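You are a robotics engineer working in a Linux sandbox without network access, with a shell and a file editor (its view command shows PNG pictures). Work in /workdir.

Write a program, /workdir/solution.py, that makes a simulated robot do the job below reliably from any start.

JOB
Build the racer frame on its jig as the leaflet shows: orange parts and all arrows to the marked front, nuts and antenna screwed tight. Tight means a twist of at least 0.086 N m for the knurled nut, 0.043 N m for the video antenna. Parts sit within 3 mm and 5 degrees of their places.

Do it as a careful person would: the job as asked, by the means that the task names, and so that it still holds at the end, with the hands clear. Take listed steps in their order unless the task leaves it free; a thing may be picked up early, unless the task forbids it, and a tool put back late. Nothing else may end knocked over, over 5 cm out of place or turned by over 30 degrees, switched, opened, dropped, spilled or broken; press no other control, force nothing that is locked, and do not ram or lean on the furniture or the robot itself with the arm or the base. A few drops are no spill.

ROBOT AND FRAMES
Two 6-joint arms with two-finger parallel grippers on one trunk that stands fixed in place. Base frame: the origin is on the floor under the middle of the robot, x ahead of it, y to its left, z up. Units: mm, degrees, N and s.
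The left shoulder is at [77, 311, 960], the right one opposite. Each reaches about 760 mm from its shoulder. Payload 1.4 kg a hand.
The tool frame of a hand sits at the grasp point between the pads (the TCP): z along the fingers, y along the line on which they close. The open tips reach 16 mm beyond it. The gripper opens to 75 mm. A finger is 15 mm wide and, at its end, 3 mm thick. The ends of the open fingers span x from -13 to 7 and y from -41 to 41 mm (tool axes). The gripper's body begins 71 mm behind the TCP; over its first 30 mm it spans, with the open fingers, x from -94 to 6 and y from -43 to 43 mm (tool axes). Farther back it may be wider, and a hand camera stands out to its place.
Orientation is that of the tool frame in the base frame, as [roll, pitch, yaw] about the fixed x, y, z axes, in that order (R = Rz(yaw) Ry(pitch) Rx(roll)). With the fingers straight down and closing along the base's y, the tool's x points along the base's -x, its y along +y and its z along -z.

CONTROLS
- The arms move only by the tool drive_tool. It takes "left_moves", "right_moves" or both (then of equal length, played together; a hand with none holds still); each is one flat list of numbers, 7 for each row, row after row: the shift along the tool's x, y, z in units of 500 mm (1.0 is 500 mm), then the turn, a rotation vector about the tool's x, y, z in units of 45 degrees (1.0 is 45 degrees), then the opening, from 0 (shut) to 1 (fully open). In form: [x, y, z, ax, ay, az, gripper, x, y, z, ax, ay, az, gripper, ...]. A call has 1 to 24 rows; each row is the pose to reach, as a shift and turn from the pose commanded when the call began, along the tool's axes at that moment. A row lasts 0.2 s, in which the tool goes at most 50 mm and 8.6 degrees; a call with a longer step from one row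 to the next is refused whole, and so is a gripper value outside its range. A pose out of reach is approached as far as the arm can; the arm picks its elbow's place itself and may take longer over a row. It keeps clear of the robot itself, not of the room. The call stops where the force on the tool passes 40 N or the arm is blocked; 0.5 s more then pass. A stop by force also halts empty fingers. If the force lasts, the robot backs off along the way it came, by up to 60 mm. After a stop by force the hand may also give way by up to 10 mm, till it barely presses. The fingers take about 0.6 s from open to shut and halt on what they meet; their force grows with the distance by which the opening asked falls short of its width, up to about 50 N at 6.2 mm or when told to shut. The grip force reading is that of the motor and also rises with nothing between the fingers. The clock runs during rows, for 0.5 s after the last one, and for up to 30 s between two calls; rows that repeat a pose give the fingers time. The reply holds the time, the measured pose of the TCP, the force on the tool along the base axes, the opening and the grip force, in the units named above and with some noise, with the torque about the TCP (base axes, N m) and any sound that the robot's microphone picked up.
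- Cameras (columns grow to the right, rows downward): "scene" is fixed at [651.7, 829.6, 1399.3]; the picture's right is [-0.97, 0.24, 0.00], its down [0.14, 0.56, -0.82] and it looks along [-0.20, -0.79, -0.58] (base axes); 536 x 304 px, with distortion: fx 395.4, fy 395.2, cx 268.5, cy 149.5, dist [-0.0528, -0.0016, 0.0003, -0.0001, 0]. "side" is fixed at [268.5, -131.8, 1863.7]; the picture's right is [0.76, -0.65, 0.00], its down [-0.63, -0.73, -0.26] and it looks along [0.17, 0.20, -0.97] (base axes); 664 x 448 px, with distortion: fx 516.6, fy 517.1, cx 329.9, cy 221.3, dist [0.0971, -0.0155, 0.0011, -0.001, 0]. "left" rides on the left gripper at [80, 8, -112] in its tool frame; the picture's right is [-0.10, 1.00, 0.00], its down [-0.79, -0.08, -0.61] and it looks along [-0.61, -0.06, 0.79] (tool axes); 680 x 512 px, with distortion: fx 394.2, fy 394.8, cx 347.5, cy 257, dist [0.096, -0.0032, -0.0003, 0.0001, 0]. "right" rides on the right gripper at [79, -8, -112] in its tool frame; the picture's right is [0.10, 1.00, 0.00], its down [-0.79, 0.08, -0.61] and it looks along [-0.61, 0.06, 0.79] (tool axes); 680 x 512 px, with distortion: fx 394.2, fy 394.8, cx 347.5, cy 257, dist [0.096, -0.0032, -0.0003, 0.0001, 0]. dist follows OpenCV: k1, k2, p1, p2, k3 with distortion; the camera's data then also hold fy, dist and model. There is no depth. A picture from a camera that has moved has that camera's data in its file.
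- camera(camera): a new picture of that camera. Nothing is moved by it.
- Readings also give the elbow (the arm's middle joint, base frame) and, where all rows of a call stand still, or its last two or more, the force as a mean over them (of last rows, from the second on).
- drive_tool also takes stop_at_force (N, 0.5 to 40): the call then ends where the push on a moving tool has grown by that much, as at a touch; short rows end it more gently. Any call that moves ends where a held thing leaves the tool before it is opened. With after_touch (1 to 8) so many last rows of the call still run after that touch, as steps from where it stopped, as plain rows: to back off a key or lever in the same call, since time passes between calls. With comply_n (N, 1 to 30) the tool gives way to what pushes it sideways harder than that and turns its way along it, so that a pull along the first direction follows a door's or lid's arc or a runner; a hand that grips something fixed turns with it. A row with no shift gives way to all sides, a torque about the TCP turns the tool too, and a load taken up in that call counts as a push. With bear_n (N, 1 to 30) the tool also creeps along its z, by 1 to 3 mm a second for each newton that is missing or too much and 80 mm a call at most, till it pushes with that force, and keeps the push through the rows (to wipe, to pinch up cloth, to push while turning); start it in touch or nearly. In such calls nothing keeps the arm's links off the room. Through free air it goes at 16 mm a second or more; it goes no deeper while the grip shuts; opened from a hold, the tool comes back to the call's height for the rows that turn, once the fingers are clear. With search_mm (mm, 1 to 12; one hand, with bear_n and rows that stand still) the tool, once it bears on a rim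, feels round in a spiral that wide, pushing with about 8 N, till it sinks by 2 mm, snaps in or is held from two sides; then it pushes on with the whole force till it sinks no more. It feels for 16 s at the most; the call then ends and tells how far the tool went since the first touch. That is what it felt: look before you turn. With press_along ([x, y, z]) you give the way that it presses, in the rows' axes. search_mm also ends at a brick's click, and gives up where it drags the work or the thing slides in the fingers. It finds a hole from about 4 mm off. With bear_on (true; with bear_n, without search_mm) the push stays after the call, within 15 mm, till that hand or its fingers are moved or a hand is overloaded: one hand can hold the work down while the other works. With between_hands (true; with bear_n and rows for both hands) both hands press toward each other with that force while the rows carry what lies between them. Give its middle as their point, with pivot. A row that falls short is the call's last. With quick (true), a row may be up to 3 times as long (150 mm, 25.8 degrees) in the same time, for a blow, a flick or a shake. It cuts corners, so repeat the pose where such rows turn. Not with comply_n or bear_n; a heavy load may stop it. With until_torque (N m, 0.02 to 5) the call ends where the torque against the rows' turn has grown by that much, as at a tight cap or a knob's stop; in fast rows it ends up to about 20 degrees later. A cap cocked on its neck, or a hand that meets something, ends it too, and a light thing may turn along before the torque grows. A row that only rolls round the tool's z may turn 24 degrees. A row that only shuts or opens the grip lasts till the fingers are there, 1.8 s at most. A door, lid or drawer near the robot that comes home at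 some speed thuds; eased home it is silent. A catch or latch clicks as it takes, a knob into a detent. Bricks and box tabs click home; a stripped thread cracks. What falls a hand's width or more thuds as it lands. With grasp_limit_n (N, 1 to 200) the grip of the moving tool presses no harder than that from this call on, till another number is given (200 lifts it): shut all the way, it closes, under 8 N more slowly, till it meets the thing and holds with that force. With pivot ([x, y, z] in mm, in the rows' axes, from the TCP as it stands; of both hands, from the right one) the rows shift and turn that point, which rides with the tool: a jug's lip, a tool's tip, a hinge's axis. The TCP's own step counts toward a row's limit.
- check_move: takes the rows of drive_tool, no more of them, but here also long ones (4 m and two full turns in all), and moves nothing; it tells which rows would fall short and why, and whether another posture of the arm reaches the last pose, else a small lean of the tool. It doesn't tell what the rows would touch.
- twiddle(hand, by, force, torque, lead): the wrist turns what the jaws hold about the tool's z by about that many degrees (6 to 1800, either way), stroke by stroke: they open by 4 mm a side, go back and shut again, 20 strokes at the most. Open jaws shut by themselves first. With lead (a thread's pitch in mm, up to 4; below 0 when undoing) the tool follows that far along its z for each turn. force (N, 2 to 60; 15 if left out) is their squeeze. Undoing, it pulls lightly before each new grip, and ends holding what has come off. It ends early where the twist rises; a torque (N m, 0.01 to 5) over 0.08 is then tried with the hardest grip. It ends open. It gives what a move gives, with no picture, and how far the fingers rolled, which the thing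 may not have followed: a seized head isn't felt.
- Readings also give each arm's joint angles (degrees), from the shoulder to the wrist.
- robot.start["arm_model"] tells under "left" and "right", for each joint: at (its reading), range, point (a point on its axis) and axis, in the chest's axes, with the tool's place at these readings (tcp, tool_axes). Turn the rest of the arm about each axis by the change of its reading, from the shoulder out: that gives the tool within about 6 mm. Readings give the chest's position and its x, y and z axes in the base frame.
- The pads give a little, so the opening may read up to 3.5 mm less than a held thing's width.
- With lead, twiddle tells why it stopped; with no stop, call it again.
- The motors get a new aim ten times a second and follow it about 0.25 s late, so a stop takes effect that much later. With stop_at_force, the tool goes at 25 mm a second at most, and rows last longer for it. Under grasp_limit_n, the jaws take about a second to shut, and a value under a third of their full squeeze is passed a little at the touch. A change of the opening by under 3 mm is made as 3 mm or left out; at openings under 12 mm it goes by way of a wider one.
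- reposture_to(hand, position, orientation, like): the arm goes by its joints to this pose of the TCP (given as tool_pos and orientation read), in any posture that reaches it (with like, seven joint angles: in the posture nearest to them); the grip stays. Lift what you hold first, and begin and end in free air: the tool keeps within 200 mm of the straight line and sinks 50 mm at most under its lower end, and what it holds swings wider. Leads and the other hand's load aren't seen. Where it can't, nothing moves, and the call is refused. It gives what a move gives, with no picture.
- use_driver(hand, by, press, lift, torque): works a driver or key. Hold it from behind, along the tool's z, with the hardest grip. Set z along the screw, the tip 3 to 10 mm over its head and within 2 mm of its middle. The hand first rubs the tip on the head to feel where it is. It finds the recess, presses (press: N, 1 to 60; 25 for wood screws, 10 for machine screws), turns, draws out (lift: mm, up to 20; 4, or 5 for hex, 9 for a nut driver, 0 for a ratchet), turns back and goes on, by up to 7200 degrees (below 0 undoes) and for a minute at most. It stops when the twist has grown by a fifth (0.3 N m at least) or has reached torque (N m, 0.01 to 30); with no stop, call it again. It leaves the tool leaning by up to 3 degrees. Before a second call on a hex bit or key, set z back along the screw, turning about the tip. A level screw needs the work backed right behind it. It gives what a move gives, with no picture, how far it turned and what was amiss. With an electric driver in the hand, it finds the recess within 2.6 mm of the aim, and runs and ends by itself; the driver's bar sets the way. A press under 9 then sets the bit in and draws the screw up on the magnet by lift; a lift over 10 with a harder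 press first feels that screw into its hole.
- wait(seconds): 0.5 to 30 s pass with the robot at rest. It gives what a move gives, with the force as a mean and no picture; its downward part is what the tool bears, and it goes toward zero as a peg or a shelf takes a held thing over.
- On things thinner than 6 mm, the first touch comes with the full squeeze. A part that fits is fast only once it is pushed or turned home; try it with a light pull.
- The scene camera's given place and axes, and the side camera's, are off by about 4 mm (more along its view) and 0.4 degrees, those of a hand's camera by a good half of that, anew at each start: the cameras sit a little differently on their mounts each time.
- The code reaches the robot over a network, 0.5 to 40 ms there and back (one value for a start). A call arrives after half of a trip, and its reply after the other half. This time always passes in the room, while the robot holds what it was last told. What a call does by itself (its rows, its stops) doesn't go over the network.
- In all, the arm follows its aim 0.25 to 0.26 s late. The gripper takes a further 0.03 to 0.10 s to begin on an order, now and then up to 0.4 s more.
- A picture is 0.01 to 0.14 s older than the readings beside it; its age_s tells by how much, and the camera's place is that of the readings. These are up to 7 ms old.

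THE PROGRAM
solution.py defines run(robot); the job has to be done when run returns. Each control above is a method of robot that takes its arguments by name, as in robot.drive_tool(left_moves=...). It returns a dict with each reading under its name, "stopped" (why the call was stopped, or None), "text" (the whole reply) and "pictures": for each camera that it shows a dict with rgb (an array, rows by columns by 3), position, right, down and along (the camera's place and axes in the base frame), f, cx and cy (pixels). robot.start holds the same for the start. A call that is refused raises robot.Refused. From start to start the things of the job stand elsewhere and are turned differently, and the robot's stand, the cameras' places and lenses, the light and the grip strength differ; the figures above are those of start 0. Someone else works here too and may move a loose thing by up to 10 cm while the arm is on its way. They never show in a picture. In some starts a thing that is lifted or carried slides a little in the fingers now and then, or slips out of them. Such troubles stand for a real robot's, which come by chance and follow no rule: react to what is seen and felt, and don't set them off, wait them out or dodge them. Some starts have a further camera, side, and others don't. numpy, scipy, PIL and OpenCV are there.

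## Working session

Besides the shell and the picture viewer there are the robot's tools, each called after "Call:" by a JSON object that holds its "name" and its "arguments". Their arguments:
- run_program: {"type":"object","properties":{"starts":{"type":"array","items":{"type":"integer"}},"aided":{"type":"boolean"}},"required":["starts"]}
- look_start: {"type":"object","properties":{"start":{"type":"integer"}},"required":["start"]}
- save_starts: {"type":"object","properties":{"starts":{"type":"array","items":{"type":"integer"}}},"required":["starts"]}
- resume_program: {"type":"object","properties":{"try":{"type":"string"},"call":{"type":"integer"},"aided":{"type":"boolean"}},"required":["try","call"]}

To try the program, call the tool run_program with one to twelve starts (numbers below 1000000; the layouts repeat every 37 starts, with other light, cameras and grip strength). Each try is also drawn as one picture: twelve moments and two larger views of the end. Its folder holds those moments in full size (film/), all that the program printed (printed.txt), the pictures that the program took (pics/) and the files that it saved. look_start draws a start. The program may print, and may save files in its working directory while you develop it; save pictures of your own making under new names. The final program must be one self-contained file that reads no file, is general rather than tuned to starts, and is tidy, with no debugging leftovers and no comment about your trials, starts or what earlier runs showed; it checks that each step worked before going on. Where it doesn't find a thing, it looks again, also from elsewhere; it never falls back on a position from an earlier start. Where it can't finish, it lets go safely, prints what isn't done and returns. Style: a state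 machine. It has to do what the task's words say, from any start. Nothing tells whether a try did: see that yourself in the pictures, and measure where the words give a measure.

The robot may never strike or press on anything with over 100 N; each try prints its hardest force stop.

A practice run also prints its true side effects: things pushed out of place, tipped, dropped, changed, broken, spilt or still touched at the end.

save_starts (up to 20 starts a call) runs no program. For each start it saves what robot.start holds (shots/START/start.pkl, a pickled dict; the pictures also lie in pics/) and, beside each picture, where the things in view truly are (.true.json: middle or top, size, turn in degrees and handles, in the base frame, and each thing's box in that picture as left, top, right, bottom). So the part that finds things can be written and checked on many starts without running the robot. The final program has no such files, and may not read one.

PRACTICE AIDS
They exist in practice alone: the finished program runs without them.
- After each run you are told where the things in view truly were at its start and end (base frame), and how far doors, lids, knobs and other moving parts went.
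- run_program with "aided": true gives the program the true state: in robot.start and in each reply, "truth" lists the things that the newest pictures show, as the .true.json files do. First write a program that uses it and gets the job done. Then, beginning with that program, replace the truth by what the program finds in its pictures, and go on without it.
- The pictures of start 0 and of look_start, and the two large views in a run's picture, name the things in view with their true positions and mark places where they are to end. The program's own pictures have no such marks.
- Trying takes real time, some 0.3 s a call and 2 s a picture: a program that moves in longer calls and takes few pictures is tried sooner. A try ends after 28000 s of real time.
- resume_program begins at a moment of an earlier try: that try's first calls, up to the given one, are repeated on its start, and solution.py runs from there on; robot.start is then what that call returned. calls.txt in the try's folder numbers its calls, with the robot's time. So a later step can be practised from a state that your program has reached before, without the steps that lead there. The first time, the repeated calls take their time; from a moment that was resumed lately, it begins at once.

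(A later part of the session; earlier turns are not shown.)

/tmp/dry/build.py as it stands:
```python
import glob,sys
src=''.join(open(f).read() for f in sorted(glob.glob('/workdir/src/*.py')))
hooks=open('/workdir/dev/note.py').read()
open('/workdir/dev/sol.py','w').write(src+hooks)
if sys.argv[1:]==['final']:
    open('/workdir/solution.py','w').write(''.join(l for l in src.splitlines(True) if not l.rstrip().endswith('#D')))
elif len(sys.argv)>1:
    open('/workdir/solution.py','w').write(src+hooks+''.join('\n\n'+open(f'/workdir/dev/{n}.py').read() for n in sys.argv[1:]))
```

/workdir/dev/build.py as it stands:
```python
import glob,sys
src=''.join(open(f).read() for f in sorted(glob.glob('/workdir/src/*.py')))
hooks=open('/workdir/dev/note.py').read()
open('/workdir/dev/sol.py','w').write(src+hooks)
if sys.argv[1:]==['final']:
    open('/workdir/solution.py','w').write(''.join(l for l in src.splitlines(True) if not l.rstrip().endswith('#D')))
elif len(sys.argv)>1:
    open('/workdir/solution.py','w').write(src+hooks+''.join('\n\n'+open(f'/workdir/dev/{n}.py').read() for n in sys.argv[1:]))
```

```bash
cd /workdir; python3 dev/build.py final; python3 -m py_compile solution.py; wc -l solution.py; sed -n 1,560p solution.py
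```

```text
2708 solution.py
"""Builds the racer frame on its jig.

Every picture of a hand camera is matched against edge models of the board and the parts.
That gives the true pose of the hand, of the part it holds and of the pins it goes onto.
The world frame is the board's: origin on its top under the middle of the frame, x to the
frame's tail, z up. Poses are 4x4 matrices, twists are (shift in mm, turn in radians).
"""
import collections
import contextlib
import itertools
import math

import cv2
import numpy as np
from scipy.linalg import block_diag
from scipy.spatial import ConvexHull, cKDTree

cv2.setNumThreads(1)
RNG = np.random.default_rng(0)
DEG = math.pi / 180
UP = np.array([0.0, 0.0, 1.0])


# ---------------------------------------------------------------- poses

def unit(v):
    v = np.asarray(v, float)
    return v / np.maximum(np.linalg.norm(v, axis=-1, keepdims=True), 1e-12)


def norm(v):
    return float(np.linalg.norm(v))


def wrap(degrees):
    return (degrees + 180) % 360 - 180


def rotation(vector):
    return cv2.Rodrigues(np.asarray(vector, float))[0]


def rotvec(R):
    axis = np.array([R[2, 1] - R[1, 2], R[0, 2] - R[2, 0], R[1, 0] - R[0, 1]]) / 2
    sine, cosine = norm(axis), (np.trace(R) - 1) / 2
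    if cosine < -0.99:
        return cv2.Rodrigues(np.ascontiguousarray(R))[0].ravel()
    return axis * (math.atan2(sine, cosine) / sine if sine > 1e-9 else 1.0)


def pose(p=(0, 0, 0), R=None):
    T = np.eye(4)
    T[:3, 3] = p
    if R is not None:
        T[:3, :3] = R
    return T


def shift(x=0.0, y=0.0, z=0.0):
    return pose((x, y, z))


def turn(x=0.0, y=0.0, z=0.0):
    """Turns about the fixed x, y and z axes in that order, in degrees."""
    return pose(R=rotation([0, 0, z * DEG]) @ rotation([0, y * DEG, 0]) @ rotation([x * DEG, 0, 0]))


def inv(T):
    return pose(-T[:3, :3].T @ T[:3, 3], T[:3, :3].T)


def apply(T, points):
    return np.asarray(points) @ T[:3, :3].T + T[:3, 3]


def twist(T):
    return np.concatenate([T[:3, 3], rotvec(T[:3, :3])])


def untwist(v):
    return pose(v[:3], rotation(v[3:]))


def blend(A, B, share):
    return A @ untwist(share * twist(inv(A) @ B))


def skew(v):
    return np.array([[0, -v[2], v[1]], [v[2], 0, -v[0]], [-v[1], v[0], 0]])


def adjoint(T):
    """Carries a twist from T's own frame to the frame that T is given in."""
    A = np.zeros((6, 6))
    A[:3, :3] = A[3:, 3:] = T[:3, :3]
    A[:3, 3:] = skew(T[:3, 3]) @ T[:3, :3]
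    return A


def carry(cov, T):
    A = adjoint(T)
    return A @ cov @ A.T


def spread(mm, degrees):
    """Covariance of a twist from its standard deviations."""
    return np.diag(np.concatenate([np.ones(3) * mm, np.ones(3) * degrees * DEG]) ** 2)


def heading(T):
    return math.degrees(math.atan2(T[1, 0], T[0, 0]))


def lean(T):
    return math.degrees(math.acos(np.clip(T[2, 2], -1, 1)))


def angle_between(A, B):
    return math.degrees(norm(rotvec(A[:3, :3].T @ B[:3, :3])))


# ---------------------------------------------------------------- edge models

def circle(r, n=24, at=(0, 0), phase=0.0):
    a = (np.arange(n) + phase) * 2 * math.pi / n
    return np.stack([at[0] + r * np.cos(a), at[1] + r * np.sin(a)], 1)


def rounded(corners, n=4):
    """Outline through corners (x, y, radius), each rounded off with its radius."""
    corners = np.asarray(corners, float)
    points = []
    for before, here, after in zip(np.roll(corners, 1, 0), corners, np.roll(corners, -1, 0)):
        a, b = unit(before[:2] - here[:2]), unit(after[:2] - here[:2])
        if here[2] == 0:
            points.append(here[:2])
            continue
        half = math.acos(np.clip(a @ b, -1, 1)) / 2
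        centre = here[:2] + unit(a + b) * here[2] / math.sin(half)
        ends = [here[:2] + d * here[2] / math.tan(half) - centre for d in (a, b)]
        first = math.atan2(ends[0][1], ends[0][0])
        sweep = wrap(math.degrees(math.atan2(ends[1][1], ends[1][0]) - first)) * DEG
        for t in first + sweep * np.linspace(0, 1, n + 1):
            points.append(centre + here[2] * np.array([math.cos(t), math.sin(t)]))
    return np.array(points)


def oblong(x0, x1, y0, y1, r=0.0):
    return rounded([(x1, y0, r), (x1, y1, r), (x0, y1, r), (x0, y0, r)], 3)


def mirrored(half):
    """Completes an outline from its y > 0 half, listed from +x to -x."""
    half = np.array(half, float)
    return np.vstack([half, half[::-1] * [1, -1, 1][:half.shape[1]]])


def quartered(quarter):
    """Completes an outline from its quarter with x, y > 0."""
    return mirrored(quarter + [(-x, *rest) for x, *rest in quarter[::-1]])


def softened(outline):
    """Cuts an outline's corners, twice."""
    for _ in range(2):
        after = np.roll(outline, -1, 0)
        outline = np.stack([0.75 * outline + 0.25 * after, 0.25 * outline + 0.75 * after], 1).reshape(-1, 2)
    return outline


def level(outline, z):
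    return np.column_stack([outline, np.full(len(outline), float(z))])


def pieces(length, step):
    return np.maximum(1, np.round(length / step)).astype(int)


class Solid:
    """A convex lump that hides what lies behind it and that the hands must keep out of."""

    def __init__(self, points):
        hull = ConvexHull(points)
        self.points = points[hull.vertices]
        self.planes = np.unique(np.round(hull.equations, 3), axis=0)
        self.centre = (points.min(0) + points.max(0)) / 2
        self.radius = np.linalg.norm(points - self.centre, axis=1).max()


class Shape:
    """Sampled edges, coloured surface spots and convex solids of one rigid thing.

    An edge row holds its point, its direction, the normals of its two faces and whether
    it shows only in outline. A spot row holds its point, its normal and its colour.
    """

    def __init__(self, step=1.5):
        self.step = step
        self.edges = np.zeros((0, 13))
        self.spots = np.zeros((0, 7))
        self.solids = []

    def _sample(self, a, b, n1, n2, smooth, step):
        count = pieces(np.linalg.norm(b - a, axis=1), step or self.step)
        i = np.repeat(np.arange(len(a)), count)
        t = np.concatenate([(np.arange(c) + 0.5) / c for c in count])[:, None]
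        rows = np.column_stack([a[i] + (b - a)[i] * t, unit(b - a)[i], n1[i], n2[i], smooth[i]])
        self.edges = np.vstack([self.edges, rows])

    def loft(self, rings, colour=None, T=np.eye(4), step=None, convex=True):
        """A body through rings of equally many points, counter-clockwise from the last."""
        rings = apply(T, np.array(rings))
        ahead = np.roll(rings, -1, 1)
        sides = unit(np.cross(ahead[:-1] - rings[1:], ahead[1:] - rings[:-1]))
        caps = unit(np.cross(rings, ahead).sum(1))
        faces = np.concatenate([-caps[0] + 0 * sides[:1], sides, caps[-1] + 0 * sides[:1]])
        groups = ((rings, ahead, faces[:-1], faces[1:]),
                  (rings[:-1], rings[1:], np.roll(sides, 1, 1), sides))
        for group in groups:
            a, b, n1, n2 = (g.reshape(-1, 3) for g in group)
            self._sample(a, b, n1, n2, (n1 * n2).sum(1) > 0.6, step)
        if convex:
            self.lump(rings[:, ::max(1, rings.shape[1] // 12)].reshape(-1, 3))
        if colour is not None:
            self._cover(rings, ahead, sides, caps, colour, convex)

    def _cover(self, rings, ahead, sides, caps, colour, convex):
        a, b, c, d = (g.reshape(-1, 3) for g in (rings[:-1], ahead[:-1], rings[1:], ahead[1:]))
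        normals = sides.reshape(-1, 3)
        if convex:
            for ring, after, cap in ((rings[0], ahead[0], -caps[0]), (rings[-1], ahead[-1], caps[-1])):
                middle = ring * 0 + ring.mean(0)
                a, b, c, d = (np.vstack(p) for p in ((a, ring), (b, after), (c, middle), (d, middle)))
                normals = np.vstack([normals, ring * 0 + cap])
        area = np.linalg.norm(np.cross(d - a, c - b), axis=1) / 2
        count = int(np.clip(area.sum() / 14, 6, 200))
        i = np.searchsorted(np.cumsum(area), (np.arange(count) + 0.5) / count * area.sum())
        u, v = (0.15 + 0.7 * (np.arange(count)[:, None] * k % 1) for k in (0.7549, 0.5698))
        points = (a[i] * (1 - u) + b[i] * u) * (1 - v) + (c[i] * (1 - u) + d[i] * u) * v
        self.paint(points, colour, normals[i])

    def prism(self, outline, z0, z1, colour=None, bevel=0.0, **more):
        rings = [level(outline, z0), level(outline, z1)]
        if bevel:
            small = (outline - outline.mean(0)) * (1 - 2 * bevel / np.ptp(outline, axis=0)) + outline.mean(0)
            rings = [level(small, z0), level(outline, z0 + bevel), level(outline, z1 - bevel), level(small, z1)]
        self.loft(rings, colour, **more)

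    def lathe(self, profile, colour=None, at=(0, 0), n=24, **more):
        self.loft([level(circle(r, n, at), z) for r, z in profile], colour, **more)

    def line(self, outline, z, T=np.eye(4), step=None):
        """A closed line on a face that looks along z: a print, a hole's rim."""
        a = apply(T, level(outline, z))
        normal = a * 0 + T[:3, 2]
        self._sample(a, np.roll(a, -1, 0), normal, normal, np.zeros(len(a)), step)

    def add(self, other, T):
        """Takes in another shape, placed at T."""
        self.edges = np.vstack([self.edges, move_edges(other.edges, T)])
        self.spots = np.vstack([self.spots, move_spots(other.spots, T)])
        for solid in other.solids:
            self.lump(apply(T, solid.points))

    def cloud(self, solids=None, step=2.5):
        """Points all over the solids' faces, about that far apart."""
        points = []
        for solid in solids or self.solids:
            for corners in solid.points[ConvexHull(solid.points).simplices]:
                lengths = np.linalg.norm(corners - np.roll(corners, 1, 0), axis=1)
                a, b, c = np.roll(corners, 1 - int(lengths.argmin()), 0)
                u, v = (g.reshape(-1, 1) for g in np.meshgrid(
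                    *(np.linspace(0, 1, 2 + int(2 * n / step)) for n in (lengths.min(), lengths.max()))))
                points.append((a * (1 - u) + b * u) * (1 - v) + c * v)
        points = np.vstack(points)
        return points[np.unique(np.round(points / step), axis=0, return_index=True)[1]]

    def lump(self, points):
        self.solids.append(Solid(np.asarray(points, float)))

    def slab(self, outline, z0, z1):
        self.lump(np.vstack([level(outline, z0), level(outline, z1)]))

    def paint(self, points, colour, normal=UP):
        rows = np.column_stack([points, points * 0 + normal, np.full(len(points), colour)])
        self.spots = np.vstack([self.spots, rows])

    def fill(self, outline, z, colour, step=4.0):
        """Colours the inside of an outline on a level face."""
        lo, hi = outline.min(0), outline.max(0)
        grid = itertools.product(*(np.arange(a + step / 3, b, step) for a, b in zip(lo, hi)))
        contour = outline.astype(np.float32)
        inside = [p for p in grid if cv2.pointPolygonTest(contour, p, True) > step / 5]
        self.paint(level(np.array(inside), z), colour)


def move_edges(edges, T):
    R = T[:3, :3].T
    return np.column_stack([apply(T, edges[:, :3]), edges[:, 3:6] @ R, edges[:, 6:9] @ R,
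                            edges[:, 9:12] @ R, edges[:, 12]])


def move_spots(spots, T):
    return np.column_stack([apply(T, spots[:, :3]), spots[:, 3:6] @ T[:3, :3].T, spots[:, 6]])


def hidden(points, bodies, margin=-0.3):
    """Which points (camera frame) lie behind a solid of the bodies [(shape, pose), ...]."""
    out = np.zeros(len(points), bool)
    distance = np.linalg.norm(points, axis=1)
    rays = points / distance[:, None]
    for shape, T in bodies if len(points) else ():
        local, eye = apply(inv(T), points), inv(T)[:3, 3]
        centres = apply(T, [s.centre for s in shape.solids])
        along = rays @ centres.T
        radii = np.array([s.radius for s in shape.solids]) + max(margin, 0)
        near = ((centres ** 2).sum(1) - along ** 2 < radii ** 2) & (along - radii < distance[:, None])
        for k in np.flatnonzero(near.any(0)):
            i = np.flatnonzero(near[:, k] & ~out)
            planes = shape.solids[k].planes
            here = local[i] @ planes[:, :3].T + planes[:, 3] - margin
            there = planes[:, :3] @ eye + planes[:, 3] - margin
            t = here / (here - there + 1e-9)
            enter = np.where(here > 0, np.where(there > 0, 2, t), 0).max(1)
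            leave = np.where((there > 0) & (here <= 0), t, 1).min(1)
            out[i] = enter < leave
    return out


def behind_balls(points, balls):
    """Which points (camera frame) lie behind one of the balls (rows of middle and radius)."""
    distance = np.linalg.norm(points, axis=-1, keepdims=True)
    along = points / distance @ balls[:, :3].T
    return (((balls[:, :3] ** 2).sum(1) - along ** 2 < balls[:, 3] ** 2) & (along > 0) & (along < distance)).any(-1)


# ---------------------------------------------------------------- the things

ORANGE, BLUE, PURPLE, GREEN, RED, GOLD, GREY, WHITE, MAT, WOOD = range(10)
CORNERS = np.array([(1, 1), (-1, 1), (-1, -1), (1, -1)])
INNER, OUTER = 15.25, 28
RAILS = ([(-154.6, 93.9, y, 8) for y in (195.75, 277.53)]
         + [(10, 100, y + side * 13, 8) for y in (-163, -267) for side in (1, -1)]
         + [(-51, -19, y + side * INNER, 7) for y in (-163, -239) for side in (1, -1)])
PEG = (-35, -300)


def arrow(tip, neck, tail, wide, narrow):
    return np.array([(tip, 0), (neck, -wide), (neck, -narrow), (tail, -narrow),
                     (tail, narrow), (neck, narrow), (neck, wide)])


def board_shape():
    s = Shape(2)
    s.prism(oblong(-179.46, 119.44, -339.34, 339.18, 6.95), -11, 0, step=9)
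    s.fill(oblong(-178, 118, -338, 338), 0, WOOD, 30)
    s.paint(level(np.array([(x, y) for x in (-200, 135) for y in range(-330, 340, 30)]
                           + [(x, y) for y in (-360, 360) for x in range(-180, 130, 20)]), -11), MAT)
    for corner in CORNERS:
        s.prism(circle(10.93, 24, corner * 80), 0, 19.77, WHITE)
    for end in (turn(), turn(z=180)):
        wall, side, top = 72.73, 20.78, 19.84
        s.prism(oblong(wall, 77.7, -side, side), 0, top, WHITE, T=end, step=3)
        cheek = oblong(52.26, wall, 15.5, side)
        for outline in (cheek, cheek[::-1] * [1, -1]):
            s.prism(outline, 0, top, T=end, step=3)
    s.slab(oblong(-72, 72, -15, 15), 0, 18)
    for x0, x1, y, top in RAILS:
        s.prism(oblong(x0, x1, y - 4, y + 4), 0, top, step=6)
    s.slab(circle(1.5, 6, PEG), 0, 7)
    return s


def base_shape():
    s = Shape(1.5)
    outline = softened(quartered([(72.6, 13.08), (72.51, 15.4), (66, 15.69), (50, 15.01), (40.45, 14.41), (35.88, 35.34), (22.56, 36.56), (10.18, 20.38)]))
    s.prism(outline, 18, 20, convex=False)
    s.fill(outline, 20, GREY, 8)
    s.line(arrow(-69.75, -63.28, -58.44, 5.44, 2.0), 20)
    s.slab(oblong(-72, 72, -15, 15), 18, 20)
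    s.slab(oblong(-30, 30, -21, 21), 18, 20)
    for x in (1, -1):
        s.slab(np.vstack([circle(8, 8, (x * OUTER, y)) for y in (OUTER, -OUTER)]), 18, 20)
    for corner in CORNERS:
        thick, thin_pin = 1.99, 1.49
        s.lathe([(thick, 20), (thick, 60.34), (1.07, 62.47)], at=corner * OUTER, n=12, step=2)
        s.lathe([(thin_pin, 20), (thin_pin, 47.58), (0.82, 49.43)], at=corner * INNER, n=12, step=2)
    return s


def finger_shape(side):
    """The finger on the tool's +y or -y side, with its pad at y = 0."""
    s = Shape(1.5)
    rings = [level(oblong(x0, x1, *sorted((side * inside, side * outside))), z) for z, x0, x1, inside, outside in (
        (-62, -62.0, 7.56, 3.06, 25.94), (-45, -48.33, 5.84, 2.87, 21.44), (-28, -44.19, 6.03, 1.75, 13.99),
        (-8, -28.43, 5.02, 1.04, 7.17), (4, -16.22, 5.7, 0.09, 4.84), (13, -8.17, 5.69, 0.16, 3.15), (16, -5.35, 5.22, 0.21, 2.9))]
    s.loft(rings, convex=False)
    s.edges = s.edges[(np.abs(s.edges[:, 5]) > 0.3) & (s.edges[:, 2] > -48) | (s.edges[:, 2] > 14)]
    for pair in zip(rings, rings[1:]):
        s.lump(np.vstack(pair))
    s.slab(oblong(-94, 8, *sorted((-side * 45, side * 28))), -86, -62)
    return s


def waisted_plate():
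    s = Shape(1.5)
    outline = softened(quartered([(41.06, 19.41), (33.46, 37.08), (20.8, 34.66), (10.1, 20.53)]))
    s.prism(outline, 0, 2, convex=False)
    s.fill(outline, 2, GREY, 7)
    s.slab(oblong(-38, 38, -21, 21), 0, 2)
    for x in (1, -1):
        s.slab(outline[outline[:, 0] * x > 18][::2], 0, 2)
    for corner in CORNERS:
        s.line(circle(2.44, 12, corner * OUTER), 2)
    return s


def clamp_shape():
    s = waisted_plate()
    for corner in CORNERS:
        s.line(circle(1.89, 12, corner * INNER), 2)
    return s


def top_shape():
    s = waisted_plate()
    s.prism(rounded(quartered([(33.79, 10.5, 2), (15.13, 14.56, 0)])), 2, 3.71)
    return s


def circuit_board(half, colour, grommet):
    s = Shape(1.2)
    s.prism(oblong(-half, half, -half, half, 2.56), 3.85, 3.89, colour)
    for corner in CORNERS:
        s.lathe([(2.46, 0), (3.37, 7.23)], grommet, corner * INNER, 12)
        s.line(circle(1.76, 12, corner * INNER), 7.55)
    return s


def speed_shape():
    s = circuit_board(19.93, GREEN, PURPLE)
    long, wide, top = 14.97, 11.05, 7.41
    s.prism(oblong(-long, long, -wide, wide, 1), 4.59, top, GREEN)
    mark = arrow(-13.25, -5.6, 0.04, 6.66, 2.44)
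    s.line(mark, top)
    s.fill(mark, top, WHITE, 2)
    return s


def flight_shape():
    s = circuit_board(18.97, RED, WHITE)
    s.prism(oblong(-4.71, 4.45, 11.53, 18.9), 4.01, 7.36, WHITE)
    s.prism(oblong(-6.66, 6.38, -18.23, -13.15), 4.22, 7.17, WHITE)
    s.prism(oblong(13.59, 18.15, -6.44, 6.61), 7.1, 7.14, WHITE)
    s.prism(oblong(0.33, 11.34, -5.43, 5.58), 4.12, 5.57, GREY)
    mark = arrow(-17.41, -8.79, -2.1, 7.09, 2.66)
    s.line(mark, 4.27)
    s.fill(mark, 4.6, WHITE, 2)
    return s


def nut_shape():
    s = Shape(1)
    r, rim, bevel, top = 7.58, 6.82, 0.93, 10.07
    s.lathe([(rim, 0), (r, bevel), (r, top - bevel), (rim, top)], PURPLE)
    for face in (np.eye(4), shift(z=top) @ turn(x=180)):
        s.line(circle(1.96, 12), top, face, 0.5)
        s.line(circle(6.9), top, face)
    return s


def motor_shape(colour):
    """A motor arm along +x, with the motor's axis at the origin."""
    s = Shape(1.5)
    outline = softened(mirrored([(16.4, 4.88), (6.94, 12.24), (-11.81, 11.4), (-22.11, 6.02), (-35.35, 6.18), (-92.41, 6.26), (-97.59, 5.46), (-99.29, 2.17)]))
    s.prism(outline, 0, 5, convex=False)
    s.slab(oblong(-101, -10, -6, 6), 0, 5)
    s.slab(circle(13, 12), 0, 5)
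    bell, lid, shaft = 13.01, 21.62, 1.82
    s.lathe([(bell, 7.92), (bell, lid - 1), (12.58, lid)])
    s.paint(level(circle(bell, 40), 15), colour, level(circle(1, 40), 0))
    s.lathe([(shaft, lid + 2), (shaft, 40.01)], n=12)
    s.prism(oblong(-55.61, -24.61, -1, 1) * [1, 3.77], 5, 7.78, colour)
    s.fill(oblong(-100, -60, -6, 6), 5, GREY, 5)
    for x, r in ((OUTER, 1.75), (INNER, 1.31)):
        s.line(circle(r, 12, ((x - 80) * math.sqrt(2), 0)), 5)
    return s


def sleeved_mount(colour, way):
    """Two sleeves on the y axis, with wings that run along x (way: 1 or -1) to a body."""
    s = Shape(1.5)
    r, low, top, wing_low, wing_top, half = 5.34, 7.13, 30.67, 8.63, 28.34, 1.72
    for side in (1, -1):
        sleeve, root = np.array([0, side * OUTER]), np.array([way * 17.41, side * 11.65])
        s.lathe([(r, low), (r, top - 0.86), (r - 0.7, top)], colour, sleeve, 20)
        s.line(circle(2.96, 12, sleeve), top)
        along = root - sleeve
        T = pose((*sleeve, 0)) @ turn(z=math.degrees(math.atan2(along[1], along[0])))
        s.prism(oblong(r - 1, norm(along), -half, half), wing_low, wing_top, colour, T=T)
    return s


def cage_shape():
    s = sleeved_mount(ORANGE, -1)
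    cheek = rounded([(-15.49, 0, 1), (-15.65, 30.05, 2), (-36.56, 29.94, 3), (-42.09, 15.56, 3), (-40.53, 0, 1)], 2)
    inside, outside = 10.24, 13.89
    for z0, z1 in ((inside, outside), (-outside, -inside)):
        s.prism(cheek, z0, z1, ORANGE, T=turn(x=90))
    camera = shift(-26.87, 0, 15.29) @ turn(y=-66.83)
    s.prism(oblong(-9.06, 8.37, -1, 1) * [1, 9.5], -6.57, 7.17, GREY, T=camera)
    s.lathe([(7.34, 11.67), (7.47, 16.32)], GREY, n=16, T=camera)
    s.lathe([(5.8, 6.5), (6.0, 11.09)], n=16, T=camera)
    s.slab(oblong(-43, -16, -10, 10), 0, 2)
    return s


def tail_shape():
    s = sleeved_mount(BLUE, 1)
    half, top, stud = 13.79, 30.29, (32.93, 0)
    s.prism(oblong(15.99, 41.62, -half, half, 2.64), 0, top, BLUE)
    s.prism(circle(4.62, 6, stud), top, 31.63, GOLD)
    s.lathe([(3.21, 32.58), (3.14, 36.15), (2.11, 38.52)], GOLD, stud, 12)
    return s


def antenna_shape():
    s = Shape(1.2)
    foot, neck, stem, cap = 10.07, 33.94, 2.38, 8.28
    s.prism(circle(6.92, 6), 0, foot, GOLD)
    s.lathe([(stem, foot), (stem, neck)], GREY, n=12)
    s.lathe([(2.68, neck), (cap, 39.55), (cap, 51.06), (6.78, 54.03)], RED)
    return s


# ---------------------------------------------------------------- pictures

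def thin(rows, most):
    return rows if len(rows) <= most else rows[np.linspace(0, len(rows) - 1, most).astype(int)]


def colour_maps(rgb):
    """For each colour, how well each pixel's hue and saturation go with it (0 to 255)."""
    hue, saturation, _ = cv2.split(cv2.cvtColor(rgb, cv2.COLOR_RGB2HSV_FULL))
    hues, saturations = (np.arange(256) * 360 / 256 + 30) % 360 - 30, np.arange(256) / 255
    bands = (((10, 16, 27, 32), (0.5, 0.64, 2, 3)), ((190, 203, 232, 242), (0.2, 0.35, 2, 3)),
             ((242, 255, 305, 329), (0.22, 0.36, 2, 3)), ((95, 112, 160, 175), (0.26, 0.38, 2, 3)),
             ((-25, -12, 10, 16), (0.22, 0.42, 2, 3)), ((28, 32, 48, 58), (0.46, 0.6, 2, 3)),
             ((-50, -40, 340, 350), (-2, -1, 0.17, 0.3)), ((-50, -40, 340, 350), (-2, -1, 0.24, 0.38)),
             ((50, 75, 170, 190), (0.06, 0.12, 0.3, 0.4)), ((23, 29, 46, 58), (0.16, 0.26, 0.52, 0.64)))
    maps = []
    for pair in bands:
        tables = (np.interp(x, band, (0, 255, 255, 0)).astype(np.uint8) for x, band in zip((hues, saturations), pair))
        maps.append(cv2.min(*(cv2.LUT(channel, table) for channel, table in zip((hue, saturation), tables))))
    maps[GREY] = cv2.min(maps[GREY], 255 - maps[MAT])
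    return np.array(maps)


class Guess:
    """A pose in the camera's frame, to be fitted to the picture within a doubt (covariance).
```

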